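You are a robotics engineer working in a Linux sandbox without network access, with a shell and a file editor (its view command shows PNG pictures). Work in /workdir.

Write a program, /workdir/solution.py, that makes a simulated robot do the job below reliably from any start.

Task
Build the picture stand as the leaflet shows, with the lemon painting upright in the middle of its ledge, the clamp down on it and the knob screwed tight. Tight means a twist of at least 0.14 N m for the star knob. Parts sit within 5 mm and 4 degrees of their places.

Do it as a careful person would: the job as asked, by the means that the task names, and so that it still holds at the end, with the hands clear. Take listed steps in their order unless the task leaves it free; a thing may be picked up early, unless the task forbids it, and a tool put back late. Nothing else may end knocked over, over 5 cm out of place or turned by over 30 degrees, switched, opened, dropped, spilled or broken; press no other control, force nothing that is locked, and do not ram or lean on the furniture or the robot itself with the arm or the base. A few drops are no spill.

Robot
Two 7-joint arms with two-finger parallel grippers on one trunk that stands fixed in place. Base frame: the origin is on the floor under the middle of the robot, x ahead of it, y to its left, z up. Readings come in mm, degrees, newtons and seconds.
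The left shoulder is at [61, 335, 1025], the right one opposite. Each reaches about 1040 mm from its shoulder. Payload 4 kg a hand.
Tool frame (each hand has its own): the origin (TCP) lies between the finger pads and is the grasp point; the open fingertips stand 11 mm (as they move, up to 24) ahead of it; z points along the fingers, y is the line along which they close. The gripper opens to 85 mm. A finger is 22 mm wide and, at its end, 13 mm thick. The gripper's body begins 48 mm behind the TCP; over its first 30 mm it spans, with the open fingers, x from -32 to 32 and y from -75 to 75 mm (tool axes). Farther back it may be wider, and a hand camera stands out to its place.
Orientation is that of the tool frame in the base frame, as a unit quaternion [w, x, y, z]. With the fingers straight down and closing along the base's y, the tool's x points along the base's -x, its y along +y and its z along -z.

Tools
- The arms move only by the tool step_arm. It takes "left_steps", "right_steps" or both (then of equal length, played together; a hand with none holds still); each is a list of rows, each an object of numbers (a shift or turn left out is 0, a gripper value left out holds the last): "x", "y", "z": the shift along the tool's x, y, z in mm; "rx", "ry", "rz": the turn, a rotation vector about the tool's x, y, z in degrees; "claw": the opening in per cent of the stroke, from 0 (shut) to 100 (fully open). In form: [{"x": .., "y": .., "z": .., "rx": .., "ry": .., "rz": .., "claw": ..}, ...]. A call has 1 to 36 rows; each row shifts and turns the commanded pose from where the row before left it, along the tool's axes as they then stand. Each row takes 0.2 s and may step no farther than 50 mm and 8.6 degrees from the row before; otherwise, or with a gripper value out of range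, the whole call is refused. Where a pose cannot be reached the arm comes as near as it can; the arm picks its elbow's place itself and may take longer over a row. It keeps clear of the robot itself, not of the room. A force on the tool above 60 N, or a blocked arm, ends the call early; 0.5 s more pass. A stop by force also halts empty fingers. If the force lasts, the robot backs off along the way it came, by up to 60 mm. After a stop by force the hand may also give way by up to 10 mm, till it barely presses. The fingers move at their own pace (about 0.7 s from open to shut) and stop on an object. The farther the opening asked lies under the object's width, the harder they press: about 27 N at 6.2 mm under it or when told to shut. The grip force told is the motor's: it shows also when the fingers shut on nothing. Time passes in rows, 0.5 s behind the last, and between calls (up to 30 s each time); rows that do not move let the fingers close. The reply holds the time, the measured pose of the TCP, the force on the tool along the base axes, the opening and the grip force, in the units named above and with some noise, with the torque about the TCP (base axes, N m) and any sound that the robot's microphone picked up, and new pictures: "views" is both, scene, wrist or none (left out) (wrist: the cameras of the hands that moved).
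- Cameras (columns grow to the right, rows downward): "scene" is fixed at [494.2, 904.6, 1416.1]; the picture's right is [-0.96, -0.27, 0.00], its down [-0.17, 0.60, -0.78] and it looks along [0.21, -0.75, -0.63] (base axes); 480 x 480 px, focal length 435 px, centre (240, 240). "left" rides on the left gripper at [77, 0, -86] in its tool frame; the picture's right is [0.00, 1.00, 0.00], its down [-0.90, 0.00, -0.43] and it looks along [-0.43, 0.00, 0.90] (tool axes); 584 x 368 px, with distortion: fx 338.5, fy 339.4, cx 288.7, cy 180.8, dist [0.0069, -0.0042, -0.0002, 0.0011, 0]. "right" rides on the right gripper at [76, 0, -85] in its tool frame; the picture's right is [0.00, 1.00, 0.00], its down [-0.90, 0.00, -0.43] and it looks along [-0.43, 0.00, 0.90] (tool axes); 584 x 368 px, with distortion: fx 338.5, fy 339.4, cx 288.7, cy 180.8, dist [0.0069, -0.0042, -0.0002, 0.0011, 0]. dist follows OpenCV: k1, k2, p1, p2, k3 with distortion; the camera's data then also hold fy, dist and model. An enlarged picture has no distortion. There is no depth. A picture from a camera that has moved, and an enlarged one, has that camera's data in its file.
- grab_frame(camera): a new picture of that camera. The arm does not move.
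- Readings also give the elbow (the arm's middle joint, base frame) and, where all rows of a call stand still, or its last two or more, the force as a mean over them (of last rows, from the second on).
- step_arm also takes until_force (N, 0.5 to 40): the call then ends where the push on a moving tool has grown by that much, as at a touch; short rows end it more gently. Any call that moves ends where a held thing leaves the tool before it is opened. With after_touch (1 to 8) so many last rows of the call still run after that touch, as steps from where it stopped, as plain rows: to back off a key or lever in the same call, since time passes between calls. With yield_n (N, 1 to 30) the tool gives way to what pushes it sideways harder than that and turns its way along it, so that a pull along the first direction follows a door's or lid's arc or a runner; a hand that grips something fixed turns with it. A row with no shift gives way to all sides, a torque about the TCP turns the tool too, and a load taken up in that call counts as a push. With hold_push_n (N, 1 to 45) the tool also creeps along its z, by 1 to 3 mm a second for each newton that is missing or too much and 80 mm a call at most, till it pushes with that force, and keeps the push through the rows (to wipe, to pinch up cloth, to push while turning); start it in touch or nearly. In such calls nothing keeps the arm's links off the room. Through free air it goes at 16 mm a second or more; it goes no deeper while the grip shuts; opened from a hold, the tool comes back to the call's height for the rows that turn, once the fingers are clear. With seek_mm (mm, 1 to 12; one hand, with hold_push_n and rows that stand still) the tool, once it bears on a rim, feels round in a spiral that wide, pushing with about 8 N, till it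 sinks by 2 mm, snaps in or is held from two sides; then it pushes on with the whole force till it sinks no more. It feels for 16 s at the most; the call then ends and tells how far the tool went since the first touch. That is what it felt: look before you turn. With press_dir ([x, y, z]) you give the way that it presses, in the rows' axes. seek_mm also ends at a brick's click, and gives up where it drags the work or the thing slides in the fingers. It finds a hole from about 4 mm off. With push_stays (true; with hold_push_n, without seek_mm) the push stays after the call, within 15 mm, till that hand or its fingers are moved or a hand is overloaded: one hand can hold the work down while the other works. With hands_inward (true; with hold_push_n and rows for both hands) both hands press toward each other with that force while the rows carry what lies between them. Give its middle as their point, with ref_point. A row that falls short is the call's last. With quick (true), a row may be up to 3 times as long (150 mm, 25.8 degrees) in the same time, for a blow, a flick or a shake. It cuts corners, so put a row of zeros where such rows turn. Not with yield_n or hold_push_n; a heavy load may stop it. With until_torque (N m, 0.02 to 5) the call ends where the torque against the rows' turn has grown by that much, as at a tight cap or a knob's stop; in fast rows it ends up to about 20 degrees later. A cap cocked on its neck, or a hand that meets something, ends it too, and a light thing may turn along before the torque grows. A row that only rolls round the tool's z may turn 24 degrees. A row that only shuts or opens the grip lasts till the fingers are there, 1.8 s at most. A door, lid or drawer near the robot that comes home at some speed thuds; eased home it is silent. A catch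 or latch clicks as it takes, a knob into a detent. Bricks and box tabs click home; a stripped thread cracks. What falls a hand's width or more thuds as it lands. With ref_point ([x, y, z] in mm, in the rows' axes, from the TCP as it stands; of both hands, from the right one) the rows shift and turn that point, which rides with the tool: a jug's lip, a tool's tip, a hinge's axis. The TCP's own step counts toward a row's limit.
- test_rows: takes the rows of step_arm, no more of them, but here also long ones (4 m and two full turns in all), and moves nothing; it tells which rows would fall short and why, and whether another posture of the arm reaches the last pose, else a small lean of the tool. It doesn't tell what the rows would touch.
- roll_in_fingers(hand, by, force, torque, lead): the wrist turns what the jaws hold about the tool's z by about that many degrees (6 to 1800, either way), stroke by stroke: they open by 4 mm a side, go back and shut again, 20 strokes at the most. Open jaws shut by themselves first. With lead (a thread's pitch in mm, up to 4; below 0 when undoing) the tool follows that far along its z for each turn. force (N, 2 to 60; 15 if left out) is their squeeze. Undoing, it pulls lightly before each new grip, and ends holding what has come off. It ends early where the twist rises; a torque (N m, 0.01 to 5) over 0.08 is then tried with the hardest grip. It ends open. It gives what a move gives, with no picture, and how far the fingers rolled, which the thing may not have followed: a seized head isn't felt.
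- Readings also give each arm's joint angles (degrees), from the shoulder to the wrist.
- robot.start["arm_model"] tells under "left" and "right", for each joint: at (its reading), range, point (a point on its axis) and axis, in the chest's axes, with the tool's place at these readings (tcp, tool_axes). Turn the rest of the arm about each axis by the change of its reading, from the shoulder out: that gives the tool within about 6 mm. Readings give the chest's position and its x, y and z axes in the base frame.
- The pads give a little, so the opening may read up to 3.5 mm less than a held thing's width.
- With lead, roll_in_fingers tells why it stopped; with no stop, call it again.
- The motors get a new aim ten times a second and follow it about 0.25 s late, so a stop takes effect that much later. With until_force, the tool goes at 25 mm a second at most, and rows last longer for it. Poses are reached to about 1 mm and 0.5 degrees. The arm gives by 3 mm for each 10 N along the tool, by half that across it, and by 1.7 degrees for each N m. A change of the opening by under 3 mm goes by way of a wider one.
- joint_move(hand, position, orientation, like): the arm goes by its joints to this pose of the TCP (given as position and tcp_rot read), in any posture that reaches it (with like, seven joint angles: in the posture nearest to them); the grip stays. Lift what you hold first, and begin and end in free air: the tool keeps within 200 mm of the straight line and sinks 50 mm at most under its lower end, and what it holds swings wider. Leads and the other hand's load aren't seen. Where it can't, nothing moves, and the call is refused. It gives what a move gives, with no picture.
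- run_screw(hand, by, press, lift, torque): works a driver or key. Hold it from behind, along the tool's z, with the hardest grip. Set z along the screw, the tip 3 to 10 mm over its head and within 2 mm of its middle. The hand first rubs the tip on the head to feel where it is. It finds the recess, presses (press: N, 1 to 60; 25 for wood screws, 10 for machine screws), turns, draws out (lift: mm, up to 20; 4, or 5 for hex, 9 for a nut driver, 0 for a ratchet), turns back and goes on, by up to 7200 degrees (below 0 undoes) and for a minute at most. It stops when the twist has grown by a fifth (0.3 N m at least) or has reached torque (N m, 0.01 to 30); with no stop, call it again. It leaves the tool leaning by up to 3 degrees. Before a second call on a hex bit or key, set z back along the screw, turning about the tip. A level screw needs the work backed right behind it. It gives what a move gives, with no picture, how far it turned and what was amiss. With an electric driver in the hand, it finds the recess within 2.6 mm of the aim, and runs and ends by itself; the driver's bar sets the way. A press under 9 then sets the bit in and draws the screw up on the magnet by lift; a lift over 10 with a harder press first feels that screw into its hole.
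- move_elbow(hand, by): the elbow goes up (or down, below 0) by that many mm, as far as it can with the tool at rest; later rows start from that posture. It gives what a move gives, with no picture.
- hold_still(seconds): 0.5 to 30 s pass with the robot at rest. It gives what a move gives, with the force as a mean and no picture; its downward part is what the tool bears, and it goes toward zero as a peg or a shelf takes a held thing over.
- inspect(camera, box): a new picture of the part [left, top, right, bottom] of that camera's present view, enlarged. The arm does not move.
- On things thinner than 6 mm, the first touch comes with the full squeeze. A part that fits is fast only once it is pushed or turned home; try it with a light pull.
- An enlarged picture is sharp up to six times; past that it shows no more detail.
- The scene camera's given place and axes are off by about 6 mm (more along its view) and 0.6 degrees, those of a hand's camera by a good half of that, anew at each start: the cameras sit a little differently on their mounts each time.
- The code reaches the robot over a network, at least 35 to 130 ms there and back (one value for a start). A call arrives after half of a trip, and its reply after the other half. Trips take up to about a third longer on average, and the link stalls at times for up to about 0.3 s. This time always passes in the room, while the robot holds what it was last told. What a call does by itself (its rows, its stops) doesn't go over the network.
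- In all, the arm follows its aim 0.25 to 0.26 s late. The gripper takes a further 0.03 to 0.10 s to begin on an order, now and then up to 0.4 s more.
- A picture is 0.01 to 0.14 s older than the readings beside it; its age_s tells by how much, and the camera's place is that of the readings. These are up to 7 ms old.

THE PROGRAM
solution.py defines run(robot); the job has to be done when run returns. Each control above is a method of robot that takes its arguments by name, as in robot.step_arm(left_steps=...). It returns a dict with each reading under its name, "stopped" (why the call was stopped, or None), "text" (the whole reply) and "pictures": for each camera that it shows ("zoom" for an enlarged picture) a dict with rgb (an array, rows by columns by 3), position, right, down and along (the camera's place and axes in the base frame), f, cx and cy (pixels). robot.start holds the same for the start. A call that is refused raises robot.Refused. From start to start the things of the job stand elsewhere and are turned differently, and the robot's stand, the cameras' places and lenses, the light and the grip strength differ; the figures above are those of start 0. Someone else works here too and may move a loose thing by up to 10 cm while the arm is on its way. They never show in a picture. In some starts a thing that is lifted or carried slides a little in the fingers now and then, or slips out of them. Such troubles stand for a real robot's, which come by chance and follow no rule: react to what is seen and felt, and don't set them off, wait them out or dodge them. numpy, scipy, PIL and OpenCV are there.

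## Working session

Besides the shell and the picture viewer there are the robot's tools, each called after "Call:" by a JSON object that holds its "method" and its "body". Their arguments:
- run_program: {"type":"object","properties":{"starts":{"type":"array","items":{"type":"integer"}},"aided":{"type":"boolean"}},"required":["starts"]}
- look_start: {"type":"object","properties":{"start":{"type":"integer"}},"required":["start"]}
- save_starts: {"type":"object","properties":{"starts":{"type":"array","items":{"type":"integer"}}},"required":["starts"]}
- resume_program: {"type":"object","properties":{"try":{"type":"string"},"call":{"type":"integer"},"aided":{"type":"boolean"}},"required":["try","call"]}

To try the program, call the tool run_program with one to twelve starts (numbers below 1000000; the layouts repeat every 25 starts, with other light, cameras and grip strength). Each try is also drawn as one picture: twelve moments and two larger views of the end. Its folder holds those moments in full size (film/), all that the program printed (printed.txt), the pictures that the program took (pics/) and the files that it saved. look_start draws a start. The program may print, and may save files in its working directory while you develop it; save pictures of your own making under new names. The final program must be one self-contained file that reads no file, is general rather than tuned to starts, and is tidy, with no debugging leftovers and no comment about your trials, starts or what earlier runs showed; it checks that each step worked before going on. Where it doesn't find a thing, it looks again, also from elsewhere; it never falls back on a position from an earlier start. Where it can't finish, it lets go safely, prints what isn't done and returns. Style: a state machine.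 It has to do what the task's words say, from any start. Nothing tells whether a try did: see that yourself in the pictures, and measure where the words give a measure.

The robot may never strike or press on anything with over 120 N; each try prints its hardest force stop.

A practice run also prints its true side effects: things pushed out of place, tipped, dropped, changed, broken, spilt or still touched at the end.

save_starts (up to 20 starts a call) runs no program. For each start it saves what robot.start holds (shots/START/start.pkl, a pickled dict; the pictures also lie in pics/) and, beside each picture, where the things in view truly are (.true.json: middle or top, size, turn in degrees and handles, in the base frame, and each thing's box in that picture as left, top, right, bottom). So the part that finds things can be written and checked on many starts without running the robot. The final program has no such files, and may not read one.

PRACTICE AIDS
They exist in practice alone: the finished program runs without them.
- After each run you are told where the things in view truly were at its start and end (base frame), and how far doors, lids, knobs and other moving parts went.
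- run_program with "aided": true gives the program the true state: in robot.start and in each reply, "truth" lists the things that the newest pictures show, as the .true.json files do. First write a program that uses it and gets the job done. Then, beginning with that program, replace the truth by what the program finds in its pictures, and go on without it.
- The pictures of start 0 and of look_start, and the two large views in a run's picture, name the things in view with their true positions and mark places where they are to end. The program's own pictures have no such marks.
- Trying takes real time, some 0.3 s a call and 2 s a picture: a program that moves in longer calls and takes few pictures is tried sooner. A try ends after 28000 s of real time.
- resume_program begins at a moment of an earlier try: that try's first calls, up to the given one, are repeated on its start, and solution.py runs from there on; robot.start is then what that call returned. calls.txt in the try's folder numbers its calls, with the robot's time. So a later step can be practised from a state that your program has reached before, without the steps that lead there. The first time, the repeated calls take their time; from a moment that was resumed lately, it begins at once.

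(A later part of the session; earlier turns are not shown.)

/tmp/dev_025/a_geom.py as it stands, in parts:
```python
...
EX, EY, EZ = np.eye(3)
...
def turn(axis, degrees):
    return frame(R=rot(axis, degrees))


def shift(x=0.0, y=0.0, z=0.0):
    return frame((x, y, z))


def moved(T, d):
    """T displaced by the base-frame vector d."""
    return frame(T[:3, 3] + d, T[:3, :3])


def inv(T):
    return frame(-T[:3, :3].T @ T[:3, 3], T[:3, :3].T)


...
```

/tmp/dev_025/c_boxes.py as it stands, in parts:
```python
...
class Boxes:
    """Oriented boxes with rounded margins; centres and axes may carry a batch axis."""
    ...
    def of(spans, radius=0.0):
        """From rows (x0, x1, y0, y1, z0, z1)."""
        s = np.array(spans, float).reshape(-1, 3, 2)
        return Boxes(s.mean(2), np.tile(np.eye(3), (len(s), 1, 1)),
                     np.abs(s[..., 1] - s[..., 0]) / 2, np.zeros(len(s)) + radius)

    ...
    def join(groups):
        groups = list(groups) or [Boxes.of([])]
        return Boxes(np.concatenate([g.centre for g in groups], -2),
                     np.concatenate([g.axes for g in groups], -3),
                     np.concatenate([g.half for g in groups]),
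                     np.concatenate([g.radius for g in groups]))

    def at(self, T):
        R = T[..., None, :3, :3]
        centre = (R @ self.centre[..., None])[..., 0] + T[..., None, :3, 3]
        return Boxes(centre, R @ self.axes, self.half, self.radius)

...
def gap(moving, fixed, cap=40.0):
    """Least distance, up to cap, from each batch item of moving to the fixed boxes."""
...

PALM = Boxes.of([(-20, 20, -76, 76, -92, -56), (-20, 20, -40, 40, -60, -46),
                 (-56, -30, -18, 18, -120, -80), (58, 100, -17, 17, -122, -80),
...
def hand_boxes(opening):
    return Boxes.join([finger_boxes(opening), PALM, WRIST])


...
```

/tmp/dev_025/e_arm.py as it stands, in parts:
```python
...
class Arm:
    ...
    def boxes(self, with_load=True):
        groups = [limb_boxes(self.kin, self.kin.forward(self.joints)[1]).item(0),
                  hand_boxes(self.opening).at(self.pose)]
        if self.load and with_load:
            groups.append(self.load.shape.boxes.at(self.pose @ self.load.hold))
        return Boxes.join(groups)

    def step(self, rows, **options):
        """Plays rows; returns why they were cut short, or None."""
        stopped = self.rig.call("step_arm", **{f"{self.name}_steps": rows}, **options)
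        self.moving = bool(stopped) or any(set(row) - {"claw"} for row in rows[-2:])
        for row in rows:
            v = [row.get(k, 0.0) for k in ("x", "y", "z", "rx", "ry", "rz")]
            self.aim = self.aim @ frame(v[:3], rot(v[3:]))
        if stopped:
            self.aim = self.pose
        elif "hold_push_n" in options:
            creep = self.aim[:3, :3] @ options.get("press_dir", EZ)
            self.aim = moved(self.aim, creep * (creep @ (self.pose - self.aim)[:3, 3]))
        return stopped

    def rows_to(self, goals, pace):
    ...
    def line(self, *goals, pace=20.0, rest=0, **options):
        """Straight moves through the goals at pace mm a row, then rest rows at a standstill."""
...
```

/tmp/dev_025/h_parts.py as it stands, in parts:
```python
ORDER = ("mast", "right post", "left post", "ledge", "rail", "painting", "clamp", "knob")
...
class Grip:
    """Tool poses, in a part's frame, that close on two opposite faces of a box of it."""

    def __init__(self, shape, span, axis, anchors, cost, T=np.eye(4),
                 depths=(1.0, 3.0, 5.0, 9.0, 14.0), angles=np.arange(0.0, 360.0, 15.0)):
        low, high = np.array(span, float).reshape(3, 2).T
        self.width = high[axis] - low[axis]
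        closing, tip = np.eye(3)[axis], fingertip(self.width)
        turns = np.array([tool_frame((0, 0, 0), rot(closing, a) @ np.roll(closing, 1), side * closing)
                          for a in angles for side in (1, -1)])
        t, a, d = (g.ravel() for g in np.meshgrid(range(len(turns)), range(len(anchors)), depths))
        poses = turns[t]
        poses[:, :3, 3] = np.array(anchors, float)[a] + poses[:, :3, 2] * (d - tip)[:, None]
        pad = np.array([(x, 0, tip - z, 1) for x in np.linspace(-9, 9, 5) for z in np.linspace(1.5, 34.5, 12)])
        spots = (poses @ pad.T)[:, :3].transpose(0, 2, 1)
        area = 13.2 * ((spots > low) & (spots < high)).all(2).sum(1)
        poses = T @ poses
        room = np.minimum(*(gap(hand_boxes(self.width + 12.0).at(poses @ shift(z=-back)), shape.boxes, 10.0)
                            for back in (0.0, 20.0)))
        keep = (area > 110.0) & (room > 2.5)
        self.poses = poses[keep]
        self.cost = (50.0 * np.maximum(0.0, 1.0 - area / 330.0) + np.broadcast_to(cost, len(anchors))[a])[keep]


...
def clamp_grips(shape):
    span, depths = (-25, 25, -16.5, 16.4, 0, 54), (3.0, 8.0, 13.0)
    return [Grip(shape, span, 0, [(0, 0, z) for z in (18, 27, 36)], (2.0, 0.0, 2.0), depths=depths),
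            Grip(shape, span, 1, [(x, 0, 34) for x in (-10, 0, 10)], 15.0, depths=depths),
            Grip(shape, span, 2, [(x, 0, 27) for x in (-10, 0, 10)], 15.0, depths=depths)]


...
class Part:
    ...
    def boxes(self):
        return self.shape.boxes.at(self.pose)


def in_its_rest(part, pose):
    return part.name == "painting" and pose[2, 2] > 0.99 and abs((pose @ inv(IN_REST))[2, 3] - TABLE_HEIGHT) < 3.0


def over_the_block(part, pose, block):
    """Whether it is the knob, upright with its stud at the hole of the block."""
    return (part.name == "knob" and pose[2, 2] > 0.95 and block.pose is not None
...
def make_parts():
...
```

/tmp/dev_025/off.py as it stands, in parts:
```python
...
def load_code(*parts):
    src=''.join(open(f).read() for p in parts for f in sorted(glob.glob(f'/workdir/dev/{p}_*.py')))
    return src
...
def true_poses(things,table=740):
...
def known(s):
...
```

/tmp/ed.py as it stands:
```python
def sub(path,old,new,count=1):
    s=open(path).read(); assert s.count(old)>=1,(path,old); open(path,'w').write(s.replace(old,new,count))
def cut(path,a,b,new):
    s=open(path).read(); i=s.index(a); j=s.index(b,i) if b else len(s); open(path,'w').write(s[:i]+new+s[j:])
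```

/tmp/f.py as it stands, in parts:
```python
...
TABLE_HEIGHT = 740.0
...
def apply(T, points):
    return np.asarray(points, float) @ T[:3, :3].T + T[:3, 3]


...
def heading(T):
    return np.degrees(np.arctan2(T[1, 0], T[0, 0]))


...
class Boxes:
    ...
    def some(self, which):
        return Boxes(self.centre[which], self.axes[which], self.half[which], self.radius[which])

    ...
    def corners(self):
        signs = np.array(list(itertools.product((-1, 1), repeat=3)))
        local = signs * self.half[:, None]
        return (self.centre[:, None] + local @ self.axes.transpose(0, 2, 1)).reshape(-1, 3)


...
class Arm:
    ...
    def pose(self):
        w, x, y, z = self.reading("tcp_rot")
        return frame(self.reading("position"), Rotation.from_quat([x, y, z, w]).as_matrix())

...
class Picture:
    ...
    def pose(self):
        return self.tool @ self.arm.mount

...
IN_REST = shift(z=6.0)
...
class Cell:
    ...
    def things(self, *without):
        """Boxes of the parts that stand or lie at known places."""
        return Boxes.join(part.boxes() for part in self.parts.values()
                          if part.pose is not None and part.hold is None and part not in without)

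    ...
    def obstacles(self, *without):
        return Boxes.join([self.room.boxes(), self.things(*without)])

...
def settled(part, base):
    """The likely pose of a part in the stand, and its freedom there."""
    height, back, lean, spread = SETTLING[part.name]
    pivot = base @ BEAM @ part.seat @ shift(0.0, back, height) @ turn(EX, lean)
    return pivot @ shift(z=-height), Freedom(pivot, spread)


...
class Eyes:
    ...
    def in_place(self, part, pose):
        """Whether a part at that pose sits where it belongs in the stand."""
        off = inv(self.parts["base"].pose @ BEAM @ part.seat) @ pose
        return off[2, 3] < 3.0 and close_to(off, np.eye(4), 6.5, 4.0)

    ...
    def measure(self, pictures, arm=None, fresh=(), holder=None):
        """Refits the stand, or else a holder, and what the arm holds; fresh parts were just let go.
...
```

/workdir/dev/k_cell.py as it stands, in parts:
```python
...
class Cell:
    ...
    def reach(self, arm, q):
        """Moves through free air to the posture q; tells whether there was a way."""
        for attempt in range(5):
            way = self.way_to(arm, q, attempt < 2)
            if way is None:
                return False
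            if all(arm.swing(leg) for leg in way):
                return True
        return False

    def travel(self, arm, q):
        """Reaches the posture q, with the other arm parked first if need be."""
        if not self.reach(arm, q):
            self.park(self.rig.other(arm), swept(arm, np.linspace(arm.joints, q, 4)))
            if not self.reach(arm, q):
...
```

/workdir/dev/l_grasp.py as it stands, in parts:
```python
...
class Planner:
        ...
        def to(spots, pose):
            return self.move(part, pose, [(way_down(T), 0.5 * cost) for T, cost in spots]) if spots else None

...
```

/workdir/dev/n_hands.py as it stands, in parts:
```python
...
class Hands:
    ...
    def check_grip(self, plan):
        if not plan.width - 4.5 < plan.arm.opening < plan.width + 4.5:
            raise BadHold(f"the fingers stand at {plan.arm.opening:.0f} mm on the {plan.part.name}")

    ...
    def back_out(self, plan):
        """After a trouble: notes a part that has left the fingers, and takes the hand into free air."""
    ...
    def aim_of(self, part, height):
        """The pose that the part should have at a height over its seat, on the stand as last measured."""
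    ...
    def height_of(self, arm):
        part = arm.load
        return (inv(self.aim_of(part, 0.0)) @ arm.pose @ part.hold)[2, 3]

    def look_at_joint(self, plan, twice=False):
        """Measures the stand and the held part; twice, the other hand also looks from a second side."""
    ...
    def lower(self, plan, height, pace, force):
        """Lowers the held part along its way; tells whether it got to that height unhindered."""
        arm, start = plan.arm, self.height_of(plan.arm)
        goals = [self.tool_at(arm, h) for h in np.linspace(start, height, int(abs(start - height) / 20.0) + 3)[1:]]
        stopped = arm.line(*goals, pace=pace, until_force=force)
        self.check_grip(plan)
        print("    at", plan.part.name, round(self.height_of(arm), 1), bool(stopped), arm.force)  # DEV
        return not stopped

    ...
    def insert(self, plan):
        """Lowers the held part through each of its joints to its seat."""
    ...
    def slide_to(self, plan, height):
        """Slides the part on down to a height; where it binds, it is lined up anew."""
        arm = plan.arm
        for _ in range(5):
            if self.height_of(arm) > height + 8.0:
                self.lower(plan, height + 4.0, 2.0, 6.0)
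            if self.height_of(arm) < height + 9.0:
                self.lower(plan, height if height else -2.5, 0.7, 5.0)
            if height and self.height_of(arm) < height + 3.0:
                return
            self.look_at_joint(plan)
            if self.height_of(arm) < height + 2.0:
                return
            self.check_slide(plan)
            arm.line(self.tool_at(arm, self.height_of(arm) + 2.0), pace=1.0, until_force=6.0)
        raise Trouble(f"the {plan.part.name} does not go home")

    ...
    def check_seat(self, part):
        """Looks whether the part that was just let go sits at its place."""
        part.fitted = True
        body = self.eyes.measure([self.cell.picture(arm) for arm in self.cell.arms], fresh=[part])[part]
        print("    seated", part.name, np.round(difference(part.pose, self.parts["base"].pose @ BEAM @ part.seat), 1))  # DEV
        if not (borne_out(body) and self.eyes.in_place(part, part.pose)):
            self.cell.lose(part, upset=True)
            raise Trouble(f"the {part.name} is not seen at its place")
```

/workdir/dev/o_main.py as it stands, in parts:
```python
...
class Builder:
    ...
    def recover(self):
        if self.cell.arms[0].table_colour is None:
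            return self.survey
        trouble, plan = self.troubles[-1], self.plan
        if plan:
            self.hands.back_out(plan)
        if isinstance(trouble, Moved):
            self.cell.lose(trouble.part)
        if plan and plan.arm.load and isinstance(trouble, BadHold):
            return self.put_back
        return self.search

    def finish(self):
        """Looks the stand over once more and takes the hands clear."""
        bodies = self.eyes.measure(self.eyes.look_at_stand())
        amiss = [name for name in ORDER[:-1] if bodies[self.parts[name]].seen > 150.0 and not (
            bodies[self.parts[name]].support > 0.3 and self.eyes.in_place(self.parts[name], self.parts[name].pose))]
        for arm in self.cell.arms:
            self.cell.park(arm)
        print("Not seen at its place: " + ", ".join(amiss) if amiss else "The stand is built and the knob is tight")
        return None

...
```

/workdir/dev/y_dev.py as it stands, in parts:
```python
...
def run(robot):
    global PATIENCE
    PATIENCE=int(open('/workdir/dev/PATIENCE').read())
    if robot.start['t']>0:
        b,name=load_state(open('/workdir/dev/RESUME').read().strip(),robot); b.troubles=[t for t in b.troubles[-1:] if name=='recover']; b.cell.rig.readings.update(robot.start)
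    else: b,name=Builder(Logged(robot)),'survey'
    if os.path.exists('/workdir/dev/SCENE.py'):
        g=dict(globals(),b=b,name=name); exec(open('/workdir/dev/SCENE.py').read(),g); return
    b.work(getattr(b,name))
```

```bash
cd /workdir; export OPENBLAS_NUM_THREADS=1; cat > /tmp/e2.py <<'E'
import sys; sys.path.insert(0,'/tmp')
from ed import sub
D='/workdir/dev/'
sub(D+'c_boxes.py','''PALM = Boxes.of(''','''def knuckle_boxes(opening):
    """The links that slant from the middle of the palm out to the fingers."""
    link, slant = Boxes.of([(-12, 12, -6, 6, 0, 57)]), np.degrees(np.arcsin((opening / 2.0 - 6.0) / 57.0))
    return Boxes.join([link.at(shift(0.0, 13.5 * s, -78.0) @ turn(EX, -slant * s)) for s in (1, -1)])


PALM = Boxes.of(''')
sub(D+'h_parts.py','''        room = np.minimum(*(gap(hand_boxes(self.width + 12.0).at(poses @ shift(z=-back)), shape.boxes, 10.0)
                            for back in (0.0, 20.0)))
''','''        hand = Boxes.join([hand_boxes(self.width + 12.0), knuckle_boxes(self.width + 3.0)])
        room = np.minimum(*(gap(hand.at(poses @ shift(z=-back)), shape.boxes, 10.0) for back in (0.0, 20.0)))
''')
sub(D+'h_parts.py','''        return self.shape.boxes.at(self.pose)

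''','''        return self.shape.boxes.at(self.pose)

    def shun(self, grasp):
        """Makes a grasp that led to a trouble, and those much like it, dearer."""
        for grip in self.grips:
            off = inv(grasp) @ grip.poses
            grip.cost += 20.0 * ((np.linalg.norm(off[:, :3, 3], axis=1) < 4.0) & (off[:, 2, 2] > 0.99))

''')
sub(D+'e_arm.py','''            creep = self.aim[:3, :3] @ options.get("press_dir", EZ)
            self.aim = moved(self.aim, creep * (creep @ (self.pose - self.aim)[:3, 3]))
        return stopped
''','''            self.take_up(self.aim[:3, :3] @ options.get("press_dir", EZ))
        return stopped

    def take_up(self, direction):
        """Counts further moves, along that direction, from where the tool has got to."""
        self.aim = moved(self.aim, direction * (direction @ (self.pose - self.aim)[:3, 3]))
''')
sub(D+'n_hands.py','''        stopped = arm.line(*goals, pace=pace, until_force=force)
        self.check_grip(plan)
''','''        stopped = arm.line(*goals, pace=pace, until_force=force)
        arm.take_up(self.aim_of(plan.part, 0.0)[:3, 2])
        self.check_grip(plan)
''')
sub(D+'n_hands.py','''        for _ in range(5):
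            if self.height_of(arm) > height + 8.0:
                self.lower(plan, height + 4.0, 2.0, 6.0)
            if self.height_of(arm) < height + 9.0:
                self.lower(plan, height if height else -2.5, 0.7, 5.0)
            if height and self.height_of(arm) < height + 3.0:
                return
            self.look_at_joint(plan)
            if self.height_of(arm) < height + 2.0:
                return
''','''        for attempt in range(5):
            free = self.height_of(arm) < height + 8.0 or self.lower(plan, height + 4.0, 2.0, 6.0)
            if free or self.height_of(arm) < height + 9.0:
                self.lower(plan, height if height else -2.5, 0.7, 5.0)
            felt = self.height_of(arm) - height
            if height and felt < 3.0:
                return
            self.look_at_joint(plan)
            seen = self.height_of(arm) - height
            if min(seen, (felt + seen) / 2) < 2.0 + 0.6 * attempt:
                return
''')
sub(D+'n_hands.py','''        part.fitted = True
        body = self.eyes.measure(''','''        part.pose, part.fitted = settled(part, self.parts["base"].pose)[0], True
        body = self.eyes.measure(''')
sub(D+'o_main.py','''        if plan:
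            self.hands.back_out(plan)
        if isinstance''','''        if plan:
            plan.part.shun(plan.grasp)
            self.hands.back_out(plan)
        if isinstance''')
sub(D+'o_main.py','''        amiss = [name for name in ORDER[:-1] if bodies[self.parts[name]].seen > 150.0 and not (
            bodies[self.parts[name]].support > 0.3 and self.eyes.in_place(self.parts[name], self.parts[name].pose))]
''','''        amiss = [part.name for part in (self.parts["painting"], self.parts["clamp"]) if bodies[part].seen > 150.0
                 and not (bodies[part].support > 0.3 and self.eyes.in_place(part, part.pose))]
''')
E
cat > /tmp/t23.py <<'E'
import sys,glob; sys.path.insert(0,'/tmp')
from st import *
for n,p in make_parts().items(): print(n,[len(g.cost) for g in p.grips])
g=make_parts()['clamp'].grips[0]
print(sorted({(tuple(T[1:3,3].round().astype(int).tolist()),tuple(T[1:3,2].round(2).tolist())) for T in g.poses if T[1,2]>0.65}))
E
python3 /tmp/t23.py; python3 /tmp/e2.py; python3 /tmp/t23.py; sed -n 1,30p dev/a_geom.py
```

```text
base [574]
mast [2348, 2442]
right post [1314, 1308]
left post [1314, 1308]
ledge [608, 1014, 624]
rail [2376, 2548]
painting [2456]
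clamp [414, 266, 282]
knob [96, 96, 96, 144, 144, 144, 26, 26, 26]
rest []
block []
[((-18, 18), (1.0, 0.0)), ((-18, 27), (1.0, 0.0)), ((-18, 36), (1.0, 0.0)), ((-17, 13), (0.97, 0.26)), ((-17, 22), (0.97, 0.26)), ((-17, 23), (0.97, -0.26)), ((-17, 31), (0.97, 0.26)), ((-17, 32), (0.97, -0.26)), ((-17, 41), (0.97, -0.26)), ((-15, 9), (0.87, 0.5)), ((-15, 18), (0.87, 0.5)), ((-15, 27), (0.87, -0.5)), ((-15, 27), (0.87, 0.5)), ((-15, 36), (0.87, -0.5)), ((-15, 45), (0.87, -0.5)), ((-13, 5), (0.71, 0.71)), ((-13, 14), (0.71, 0.71)), ((-13, 18), (1.0, 0.0)), ((-13, 23), (0.71, 0.71)), ((-13, 27), (1.0, 0.0)), ((-13, 31), (0.71, -0.71)), ((-13, 36), (1.0, 0.0)), ((-13, 40), (0.71, -0.71)), ((-13, 49), (0.71, -0.71)), ((-12, 15), (0.97, 0.26)), ((-12, 21), (0.97, -0.26)), ((-12, 24), (0.97, 0.26)), ((-12, 30), (0.97, -0.26)), ((-12, 33), (0.97, 0.26)), ((-12, 39), (0.97, -0.26)), ((-11, 12), (0.87, 0.5)), ((-11, 21), (0.87, 0.5)), ((-11, 24), (0.87, -0.5)), ((-11, 33), (0.87, -0.5)), ((-11, 42), (0.87, -0.5)), ((-9, 9), (0.71, 0.71)), ((-9, 18), (0.71, 0.71)), ((-9, 27), (0.71, -0.71)), ((-9, 36), (0.71, -0.71)), ((-9, 45), (0.71, -0.71)), ((-8, 18), (1.0, 0.0)), ((-8, 27), (1.0, 0.0)), ((-8, 36), (1.0, 0.0)), ((-7, 14), (0.87, 0.5)), ((-7, 16), (0.97, 0.26)), ((-7, 20), (0.97, -0.26)), ((-7, 22), (0.87, -0.5)), ((-7, 25), (0.97, 0.26)), ((-7, 29), (0.97, -0.26)), ((-7, 31), (0.87, -0.5)), ((-7, 34), (0.97, 0.26)), ((-7, 38), (0.97, -0.26)), ((-7, 40), (0.87, -0.5)), ((-5, 13), (0.71, 0.71)), ((-5, 23), (0.71, -0.71)), ((-5, 32), (0.71, -0.71)), ((-5, 41), (0.71, -0.71))]
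base [550]
mast [2298, 2414]
right post [1272, 1272]
left post [1272, 1272]
ledge [600, 910, 552]
rail [2248, 2436]
painting [2296]
clamp [328, 238, 250]
knob [96, 96, 96, 144, 144, 144, 26, 26, 26]
rest []
block []
[((-18, 27), (1.0, 0.0)), ((-18, 36), (1.0, 0.0)), ((-17, 23), (0.97, -0.26)), ((-17, 31), (0.97, 0.26)), ((-17, 32), (0.97, -0.26)), ((-17, 41), (0.97, -0.26)), ((-15, 27), (0.87, -0.5)), ((-15, 36), (0.87, -0.5)), ((-15, 45), (0.87, -0.5)), ((-13, 27), (1.0, 0.0)), ((-13, 31), (0.71, -0.71)), ((-13, 36), (1.0, 0.0)), ((-13, 40), (0.71, -0.71)), ((-13, 49), (0.71, -0.71)), ((-12, 21), (0.97, -0.26)), ((-12, 30), (0.97, -0.26)), ((-12, 33), (0.97, 0.26)), ((-12, 39), (0.97, -0.26)), ((-11, 24), (0.87, -0.5)), ((-11, 33), (0.87, -0.5)), ((-11, 42), (0.87, -0.5)), ((-9, 27), (0.71, -0.71)), ((-9, 36), (0.71, -0.71)), ((-9, 45), (0.71, -0.71)), ((-8, 27), (1.0, 0.0)), ((-8, 36), (1.0, 0.0)), ((-7, 20), (0.97, -0.26)), ((-7, 22), (0.87, -0.5)), ((-7, 29), (0.97, -0.26)), ((-7, 31), (0.87, -0.5)), ((-7, 34), (0.97, 0.26)), ((-7, 38), (0.97, -0.26)), ((-7, 40), (0.87, -0.5)), ((-5, 32), (0.71, -0.71)), ((-5, 41), (0.71, -0.71))]
import itertools
from collections import Counter
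from contextlib import contextmanager
from dataclasses import dataclass
from functools import partial

import cv2
import numpy as np
from scipy import ndimage
from scipy.spatial import ConvexHull
from scipy.spatial.transform import Rotation

HANDS = ("left", "right")
EX, EY, EZ = np.eye(3)
TABLE_HEIGHT = 740.0


# ---------------------------------------------------------------- geometry

def unit(v):
    v = np.asarray(v, float)
    return v / (np.linalg.norm(v, axis=-1, keepdims=True) + 1e-12)


def rot(axis, degrees=1.0):
    """Rotation by the vector axis * degrees."""
    return Rotation.from_rotvec(np.radians(np.asarray(axis, float) * degrees)).as_matrix()


def rotvec(R):
```

```bash
cd /workdir; export OPENBLAS_NUM_THREADS=1; cat /tmp/t13.py; cat dev/off.py | sed -n 1,57p
```

```text
exec(open('/workdir/dev/off.py').read()); exec(load_code(*'abcdefghijkl'))
np.set_printoptions(precision=0,suppress=True,linewidth=190)
for s in map(int,sys.argv[1:]):
    c=known(s); P=c.parts; pl=Planner(c); t=time.time()
    site,awk=pl.choose_site(); out=[f'{time.time()-t:.0f}s']
    def relay(p):
        t0=time.time(); q=pl.relay(p,site)
        if q is None: out.append(f'[{p.name} NO RELAY]'); return False
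        if q.purpose=='draw':
            d=inv(p.pose)@q.way[-1]; c.drawn=c.drawn@d; P['rest'].pose=q.way[-1]@inv(IN_REST)
            ang=difference(q.take_path[5]@inv(q.grasp),p.pose)[1]
            out.append(f'[DRAW {q.arm.name[0]}{q.cost:.0f} tip {ang:.0f} by {q.way[-1][:2,3]-p.pose[:2,3]} {heading(d):.0f} grasp {q.grasp[:3,3]} {time.time()-t0:.0f}s]'); p.pose=q.way[-1]; return True
        p.pose=q.way[-1]; out.append(f'[{p.name}->{q.arm.name[0]}{q.cost:.0f} {p.pose[:2,3]}]'); return True
    for p in awk: relay(p)
    q=pl.move(P['base'],P['base'].pose,[(way_down(site),0)]); out.append('base '+('----' if q is None else f'{q.arm.name[0]}{q.cost:.0f}'))
    P['base'].pose=site
    for n in ORDER:
        p=P[n]
        for k in range(3):
            q=pl.fitting(p,p.pose)
            if q or not relay(p): break
        out.append(f'{n[:5]} '+('----' if q is None else f'{q.arm.name[0]}{q.cost:.0f}'))
        p.pose=site@BEAM@p.seat; p.fitted=True
    if not close_to(c.drawn,np.eye(4),46,27.5):
        q=pl.pushing_back(P['rest']); out.append('PUSH '+('----' if q is None else f'{q.arm.name[0]}{q.cost:.0f} left {difference(q.way[-1],P["rest"].pose@inv(c.drawn))}'))
    print('==',s,site[:2,3],round(heading(site)),*out,round(time.time()-t),flush=True)
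import pickle,time,sys,glob
def load_code(*parts):
    src=''.join(open(f).read() for p in parts for f in sorted(glob.glob(f'/workdir/dev/{p}_*.py')))
    return src
class FakeRobot:
    class Refused(Exception): pass
    def __init__(s,start): s.start=start
def load_survey(path):
    D=pickle.load(open(path,'rb')); c=Cell(FakeRobot(D['start']))
    pics=[Picture(l['data'],c.rig.arms[l['h']],l['position'],Boxes(**l['blockers'])) for l in D['log']]
    return c,pics
def tile(ims,cols,out='/tmp/m.png',scale=1.0):
    h=max(i.shape[0] for i in ims);w=max(i.shape[1] for i in ims)
    ims=[np.pad(i,((0,h-i.shape[0]),(0,w-i.shape[1]),(0,0))) for i in ims];ims+=[ims[0]*0]*(-len(ims)%cols)
    M=np.concatenate([np.concatenate(ims[i:i+cols],1) for i in range(0,len(ims),cols)])[...,::-1]
    cv2.imwrite(out,cv2.resize(M,None,fx=scale,fy=scale,interpolation=cv2.INTER_AREA))
def teleport(c):
    def travel(arm,q):
        T=arm.kin.forward(q)[0][0]; x,y,z,w=Rotation.from_matrix(T[:3,:3]).as_quat()
        c.rig.readings.update({arm.name+'_position':T[:3,3],arm.name+'_tcp_rot':[w,x,y,z],arm.name+'_joint angles':q}); arm.aim=T
    c.travel=travel
def true_poses(things,table=740):
    out={};LIE=turn(EX,-90)
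    for t in things:
        n=t['name'].split()[-1];x,y,z=t['centre'];F=frame((x,y,table),rot(EZ,t['yaw']))
        if n=='post': n='right post' if 'right post' not in out else 'left post'; out[n]=F@shift(0,-90.5,8)@LIE
        elif n=='mast': out[n]=F@shift(0,-145,7)@LIE
        elif n=='ledge': out[n]=F@shift(y=13.7)
        elif n=='clamp': out[n]=F@shift(0,-23,16.4)@LIE
        elif n=='painting': out[n]=F@shift(z=6); out['rest']=F
        elif n in('base','rail','knob','block'): out[n]=F
    return out
def layout(s):
    import json
    T={}
    for c in ['scene','left','right']:
        for t in json.load(open(f'/workdir/shots/{s}/pics/000_{c}.true.json'))['things']: T[(t['name'],tuple(t['centre']))]=t
    P=true_poses(sorted(T.values(),key=lambda t:t['centre'][1]))
    if 'block' not in P: P['block']=frame({3:(745,-395,740),5:(695,-295,740)}[s],rot(EZ,-90))
    return P
def surveyed(s):
    import os
    c,pics=load_survey(f'/workdir/runs/009_start{s}/log.pkl'); f=f'/tmp/mounts9_{s}.pkl'
    if not os.path.exists(f): calibrate(c.arms,pics); pickle.dump([a.mount for a in c.arms],open(f,'wb'))
    for a,m in zip(c.arms,pickle.load(open(f,'rb'))): a.mount=m
    return c,pics
def known(s):
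    import os
    c=Cell(FakeRobot(pickle.load(open(f'/workdir/shots/{s}/start.pkl','rb')))); f=f'/tmp/room9_{s}.pkl'
    if not os.path.exists(f):
        d,pics=surveyed(s)
        for a in d.arms: a.table_colour=table_colour([p for p in pics if p.arm is a],740)
        survey_room(d.room,pics); pickle.dump(vars(d.room),open(f,'wb'))
    vars(c.room).update(pickle.load(open(f,'rb'))); c.room.clutter=0
    for n,T in layout(s).items(): c.parts[n].pose=T
    c.parts['block'].pose=frame((c.room.front+209,c.room.wall+280,740)); c.parts['knob'].pose=c.parts['knob'].pose@turn(EZ,30)
    return c
```

```bash
cd /workdir; export OPENBLAS_NUM_THREADS=1; (python3 /tmp/t13.py 0 1 2 3 4 5 2>&1 | grep -v ^site > /tmp/o1.txt &  python3 /tmp/t13.py 6 7 8 9 10 11 2>&1 | grep -v ^site > /tmp/o2.txt; wait); cat /tmp/o1.txt /tmp/o2.txt | cut -c1-330
```

```text
== 0 [645.  95.] -87 23s [mast->l68 [550. 634.]] base l8 mast l44 right l27 left  l63 ledge l22 rail l32 [DRAW r16 tip 10 by [0. 0.] -13 grasp [ 12.   0. 164.] 8s] paint r44 clamp r22 knob r30 43
== 1 [625.  67.] -83 27s base l7 mast l29 right l27 left  l55 ledge l15 rail l42 [DRAW r35 tip 18 by [0. 0.] 26 grasp [ -3.   0. 164.] 11s] paint l65 clamp r18 knob r34 42
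== 2 [625.  63.] -83 32s [clamp NO RELAY] base l14 mast l28 right l28 left  l54 [ledge->r29 [ 616. -384.]] ledge r14 rail l48 [DRAW r28 tip 10 by [0. 0.] 26 grasp [ -0.   0. 164.] 11s] paint l56 [clamp NO RELAY] clamp ---- knob r33 90
== 3 [645.  -5.] -87 31s [mast->l53 [579. 497.]] base r12 mast l28 right l26 left  l33 [ledge->r34 [ 694. -567.]] ledge r17 rail l29 [DRAW r83 tip 31 by [-34.   0.] -52 grasp [  4.   0. 168.] 7s] paint r50 clamp r18 knob r39 PUSH r13 left (np.float64(32.730524751323514), np.float64(15.599999999999993)) 57
== 4 [625.  95.] -83 31s base l5 mast l39 right l33 left  l64 ledge l16 rail l59 [DRAW r38 tip 18 by [-34.   0.] -26 grasp [  8.   0. 167.] 8s] paint r56 clamp r17 knob r31 43
== 5 [657.   0.] -90 30s [clamp NO RELAY] base r3 mast l60 right l39 left  l36 [ledge->r30 [ 646. -519.]] ledge r16 rail r54 [DRAW r27 tip 18 by [-20.   0.] 26 grasp [-12.   0. 164.] 7s] paint l81 [clamp NO RELAY] clamp ---- knob r30 80
== 6 [625.  63.] -83 22s base l8 mast l28 right l44 left  l54 ledge l15 rail l25 [DRAW r47 tip 25 by [-34.   0.] 26 grasp [ -0.   0. 169.] 10s] paint l71 clamp r43 knob r35 35
== 7 [630. 151.] -90 24s base l11 mast l88 right l37 left  l84 ledge l24 rail l44 paint r83 clamp r12 knob r40 28
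== 8 [645.  51.] -87 29s base r14 mast l31 right l26 left  l47 [ledge->l27 [646. 334.]] ledge l23 rail l46 [DRAW r33 tip 18 by [0. 0.] -26 grasp [ 12.   0. 164.] 6s] paint r46 clamp r17 knob r31 50
== 9 [645.  99.] -87 23s base l10 mast l65 right l27 left  l63 [ledge->r33 [ 618. -265.]] ledge l20 rail l32 paint l106 clamp r51 knob r51 39
== 10 [628.  52.] -92 23s base l3 mast l43 right l27 left  l65 ledge l44 rail r37 [DRAW r31 tip 18 by [0. 0.] 26 grasp [ -6.   0. 162.] 10s] paint l64 clamp l15 knob r33 37
== 11 [649. -91.] -92 32s [clamp NO RELAY] base r3 mast l26 right l30 left  l27 [ledge->r28 [ 616. -532.]] ledge r16 rail l100 [DRAW r40 tip 18 by [-42.   0.] -26 grasp [ 33.   0. 164.] 6s] paint r50 [clamp NO RELAY] clamp ---- knob r56 79
```

```bash
cd /workdir; export OPENBLAS_NUM_THREADS=1; cat > /tmp/e3.py <<'E'
import sys; sys.path.insert(0,'/tmp')
from ed import sub
D='/workdir/dev/'
sub(D+'h_parts.py','''    """Tool poses, in a part's frame, that close on two opposite faces of a box of it."""''','''    """Tool poses, in a part's frame, that close on two opposite faces of it; the span is one box or several."""''')
sub(D+'h_parts.py','''        low, high = np.array(span, float).reshape(3, 2).T
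        self.width = high[axis] - low[axis]
''','''        low, high = np.moveaxis(np.array(span, float).reshape(-1, 3, 2), 2, 0)
        self.width = high[0, axis] - low[0, axis]
''')
sub(D+'h_parts.py','''        spots = (poses @ pad.T)[:, :3].transpose(0, 2, 1)
        area = 13.2 * ((spots > low) & (spots < high)).all(2).sum(1)
''','''        spots = (poses @ pad.T)[:, :3].transpose(0, 2, 1)[:, :, None]
        area = 13.2 * ((spots > low) & (spots < high)).all(3).any(2).sum(1)
''')
sub(D+'h_parts.py','''    return [Grip(shape, span, 0, [(0, 0, z) for z in (18, 27, 36)], (2.0, 0.0, 2.0), depths=depths),
''','''    side = [span, (-25, 25, -42.4, -16.5, 0, 9), (-25, 25, -42.4, -33.3, -8, 0)]
    anchors = [(0, 0, 18), (0, 0, 27), (0, 0, 36), (0, -9, 21), (0, -9, 13), (0, -15, 8)]
    return [Grip(shape, side, 0, anchors, (2.0, 0.0, 2.0, 6.0, 8.0, 12.0), depths=depths),
''')
E
python3 /tmp/e3.py; cat > /tmp/t23.py <<'E'
import sys,glob; sys.path.insert(0,'/tmp')
from st import *
g=make_parts()['clamp'].grips[0]; print(len(g.cost))
print(sorted({(tuple(T[1:3,2].round(2).tolist()),tuple(T[1:3,3].round().astype(int).tolist()),round(c)) for T,c in zip(g.poses,g.cost) if T[1,2]>0.2 and T[2,2]>0.1}))
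E
python3 /tmp/t23.py;  (python3 /tmp/t13.py 2 9 2>&1 | grep -v ^site > /tmp/o1.txt &  python3 /tmp/t13.py 5 11 2>&1 | grep -v ^site > /tmp/o2.txt; wait); cat /tmp/o1.txt /tmp/o2.txt | cut -c1-330
```

```text
630
[((0.26, 0.97), (-20, -9), 28), ((0.26, 0.97), (-18, -4), 20), ((0.26, 0.97), (-17, 1), 12), ((0.26, 0.97), (-14, -4), 10), ((0.26, 0.97), (-14, 4), 6), ((0.26, 0.97), (-12, 1), 8), ((0.26, 0.97), (-12, 9), 6), ((0.26, 0.97), (-11, 6), 8), ((0.26, 0.97), (-11, 14), 6), ((0.26, 0.97), (-5, 1), 2), ((0.26, 0.97), (-5, 10), 0), ((0.26, 0.97), (-5, 19), 2), ((0.26, 0.97), (-3, 6), 2), ((0.26, 0.97), (-3, 15), 0), ((0.26, 0.97), (-2, 11), 2), ((0.26, 0.97), (-2, 20), 0), ((0.5, 0.87), (-24, -7), 26), ((0.5, 0.87), (-21, -3), 14), ((0.5, 0.87), (-19, 1), 12), ((0.5, 0.87), (-18, -2), 8), ((0.5, 0.87), (-18, 6), 6), ((0.5, 0.87), (-15, 2), 8), ((0.5, 0.87), (-13, 6), 8), ((0.5, 0.87), (-9, 3), 2), ((0.5, 0.87), (-6, 7), 2), ((0.5, 0.87), (-4, 11), 2), ((0.71, 0.71), (-28, -5), 16), ((0.71, 0.71), (-24, -1), 12), ((0.71, 0.71), (-22, 0), 8), ((0.71, 0.71), (-20, 3), 12), ((0.87, 0.5), (-30, -1), 12), ((0.87, 0.5), (-26, 2), 12), ((0.87, 0.5), (-24, 4), 8), ((0.87, 0.5), (-22, 4), 12), ((0.97, 0.26), (-32, 3), 12), ((0.97, 0.26), (-27, 5), 12), ((0.97, 0.26), (-26, 8), 8), ((0.97, 0.26), (-26, 16), 6), ((0.97, 0.26), (-22, 6), 12), ((0.97, 0.26), (-17, 31), 2), ((0.97, 0.26), (-12, 33), 2), ((0.97, 0.26), (-7, 34), 2)]
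== 2 [612.  51.] -90 34s base r11 mast l41 right l28 left  l67 [ledge->r28 [ 616. -384.]] ledge r13 rail l59 [DRAW r28 tip 10 by [0. 0.] 26 grasp [ -0.   0. 164.] 13s] paint l57 [clamp->r43 [596. 354.]] clamp l21 knob r32 87
== 9 [645.  99.] -87 24s base l10 mast l65 right l27 left  l63 [ledge->r33 [ 618. -265.]] ledge l20 rail l32 paint l106 clamp r51 knob r51 38
== 5 [657.   0.] -90 34s [clamp->r38 [ 616. -482.]] base r3 mast l60 right l39 left  l36 [ledge->r36 [ 598. -337.]] ledge l15 rail r54 [DRAW r27 tip 18 by [-20.   0.] 26 grasp [-12.   0. 164.] 7s] paint l81 clamp r16 knob r30 76
== 11 [649. -91.] -92 27s base r3 mast l26 right l30 left  l27 [ledge->r28 [ 616. -532.]] ledge r16 rail l100 [DRAW r40 tip 18 by [-42.   0.] -26 grasp [ 33.   0. 164.] 6s] paint r50 clamp r94 knob r56 49
```

```bash
cd /workdir; export OPENBLAS_NUM_THREADS=1; cat >> dev/off.py <<'E'
def synthetic(seed):
    """a known layout with its parts drawn anew"""
    rng=np.random.default_rng(seed); c=known(seed%12); P=c.parts; bx,by=P['block'].pose[:2,3]; U_=rng.uniform
    spec={'painting':(lambda:(bx+U_(100,215),by+U_(5,165),U_(-125,-55))),'ledge':(lambda:(bx+U_(-165,-95),by+U_(-45,85),rng.choice([-90,90])+U_(-15,20))),
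          'clamp':(lambda:(bx+U_(-65,210),by+U_(-95,360),U_(-180,180))),'knob':(lambda:(bx+U_(-175,35),by+U_(-105,235),U_(-180,180)))}
    old={n:p.pose for n,p in P.items()}
    def jitter(n,d,a):
        m=apply(old[n],P[n].shape.middle)*(1,1,0); return shift(*(m+np.r_[U_(-d,d,2),0]))@turn(EZ,U_(-a,a))@shift(*-m)@old[n]
    for attempt in range(200):
        for n in P:
            if n!='block': P[n].pose=None
        for n in ('base','painting','ledge','mast','right post','left post','rail','clamp','knob'):
            for k in range(100):
                if n in spec:
                    x,y,yaw=spec[n](); T=true_poses([dict(name=n,centre=(x,y,0),yaw=yaw)])[n]
                else: T=jitter(n,30,180 if n=='rail' else 12)
                boxes=P[n].shape.boxes
                if n=='painting': boxes=Boxes.join([boxes,P['rest'].shape.boxes.at(inv(IN_REST))])
                b=boxes.at(T[None]); ob=c.obstacles(); ob=ob.some(ob.centre[:,2]>TABLE_HEIGHT)
                if gap(b,ob,60.)[0]>22 and boxes.at(T).corners()[:,0].min()>c.room.front+15: break
            else: break
            P[n].pose=T
            if n=='painting': P['rest'].pose=T@inv(IN_REST)
        else: return c
E
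sed -e 's/c=known(s);/c=known(s) if s<100 else synthetic(s);/' /tmp/t13.py > /tmp/t24.py; cat > /tmp/t25.py <<'E'
exec(open('/workdir/dev/off.py').read()); exec(load_code(*'abcdefghijkl'))
for s in range(12):
    c=known(s); P=c.parts
    print(s,{n[:5]:round(gap(p.shape.boxes.at(p.pose[None]),c.things(p,P['rest'] if n=='painting' else p),99.)[0]) for n,p in P.items() if n not in('rest',)})
for s in range(100,104):
    c=synthetic(s); print({n[:5]:(apply(p.pose,p.shape.middle)[:2].round().astype(int).tolist(),round(heading(p.pose))) for n,p in c.parts.items()})
E
python3 /tmp/t25.py 2>&1 | tail -20 | cut -c1-400
```

```text
0 {'base': 38, 'mast': 32, 'right': 28, 'left ': 28, 'ledge': 39, 'rail': 97, 'paint': 89, 'clamp': 70, 'knob': 49, 'block': 39}
1 {'base': 22, 'mast': 22, 'right': 32, 'left ': 58, 'ledge': 36, 'rail': 64, 'paint': 54, 'clamp': 48, 'knob': 59, 'block': 36}
2 {'base': 54, 'mast': 54, 'right': 41, 'left ': 40, 'ledge': 89, 'rail': 40, 'paint': 61, 'clamp': 56, 'knob': 41, 'block': 34}
3 {'base': 28, 'mast': 34, 'right': 34, 'left ': 36, 'ledge': 71, 'rail': 99, 'paint': 91, 'clamp': 62, 'knob': 28, 'block': 62}
4 {'base': 32, 'mast': 27, 'right': 24, 'left ': 24, 'ledge': 46, 'rail': 31, 'paint': 99, 'clamp': 32, 'knob': 39, 'block': 52}
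5 {'base': 37, 'mast': 19, 'right': 19, 'left ': 24, 'ledge': 37, 'rail': 27, 'paint': 87, 'clamp': 48, 'knob': 47, 'block': 58}
6 {'base': 26, 'mast': 26, 'right': 16, 'left ': 16, 'ledge': 53, 'rail': 32, 'paint': 92, 'clamp': 46, 'knob': 61, 'block': 46}
7 {'base': 39, 'mast': 26, 'right': 26, 'left ': 54, 'ledge': 39, 'rail': 55, 'paint': 54, 'clamp': 40, 'knob': 54, 'block': 53}
8 {'base': 23, 'mast': 23, 'right': 36, 'left ': 49, 'ledge': 48, 'rail': 87, 'paint': 99, 'clamp': 38, 'knob': 48, 'block': 38}
9 {'base': 29, 'mast': 24, 'right': 24, 'left ': 34, 'ledge': 47, 'rail': 44, 'paint': 91, 'clamp': 33, 'knob': 75, 'block': 33}
10 {'base': 34, 'mast': 21, 'right': 18, 'left ': 18, 'ledge': 41, 'rail': 40, 'paint': 80, 'clamp': 51, 'knob': 34, 'block': 53}
11 {'base': 33, 'mast': 42, 'right': 43, 'left ': 32, 'ledge': 33, 'rail': 32, 'paint': 70, 'clamp': 56, 'knob': 39, 'block': 37}
{'base': ([656, 102], -104), 'mast': ([654, 301], -92), 'right': ([610, 361], -96), 'left ': ([609, 416], -101), 'ledge': ([585, -172], -98), 'rail': ([681, 547], -169), 'paint': ([800, -84], -83), 'clamp': ([893, -185], 2), 'knob': ([702, -127], -41), 'rest': ([800, -84], -83), 'block': ([695, -245], 0)}
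{'base': ([684, -8], -83), 'mast': ([694, 214], -91), 'right': ([642, 272], -87), 'left ': ([662, 320], -91), 'ledge': ([591, -343], -97), 'rail': ([727, 383], -1), 'paint': ([863, -293], -60), 'clamp': ([779, -398], 137), 'knob': ([647, -414], 86), 'rest': ([863, -293], -60), 'block': ([695, -345], 0)}
{'base': ([718, 123], 8), 'mast': ([713, 300], -85), 'right': ([684, 379], -95), 'left ': ([732, 423], -95), 'ledge': ([640, -217], 83), 'rail': ([711, 517], 155), 'paint': ([877, -130], -93), 'clamp': ([781, -139], 126), 'knob': ([696, -328], 57), 'rest': ([877, -130], -93), 'block': ([743, -245], 0)}
{'base': ([716, 122], 177), 'mast': ([718, 336], -96), 'right': ([663, 411], -100), 'left ': ([747, 477], -126), 'ledge': ([550, -156], 90), 'rail': ([806, 624], -168), 'paint': ([894, -55], -118), 'clamp': ([865, -217], 175), 'knob': ([629, -246], 81), 'rest': ([894, -55], -118), 'block': ([695, -197], 0)}
```

```bash
cd /workdir; export OPENBLAS_NUM_THREADS=1; sed -i "s/if gap(b,ob,60.)\[0\]>22 and/if gap(b,ob,60.)[0]>(50 if n=='painting' else 30 if n in spec else 17) and/" dev/off.py; ./build.sh abcdefghijklmno y_dev.py; nohup nice -n 19 python3 /tmp/t24.py $(seq 100 135) > /tmp/syn1.txt 2>&1 &
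sleep 5
```

```text
3180 ../solution.py
```

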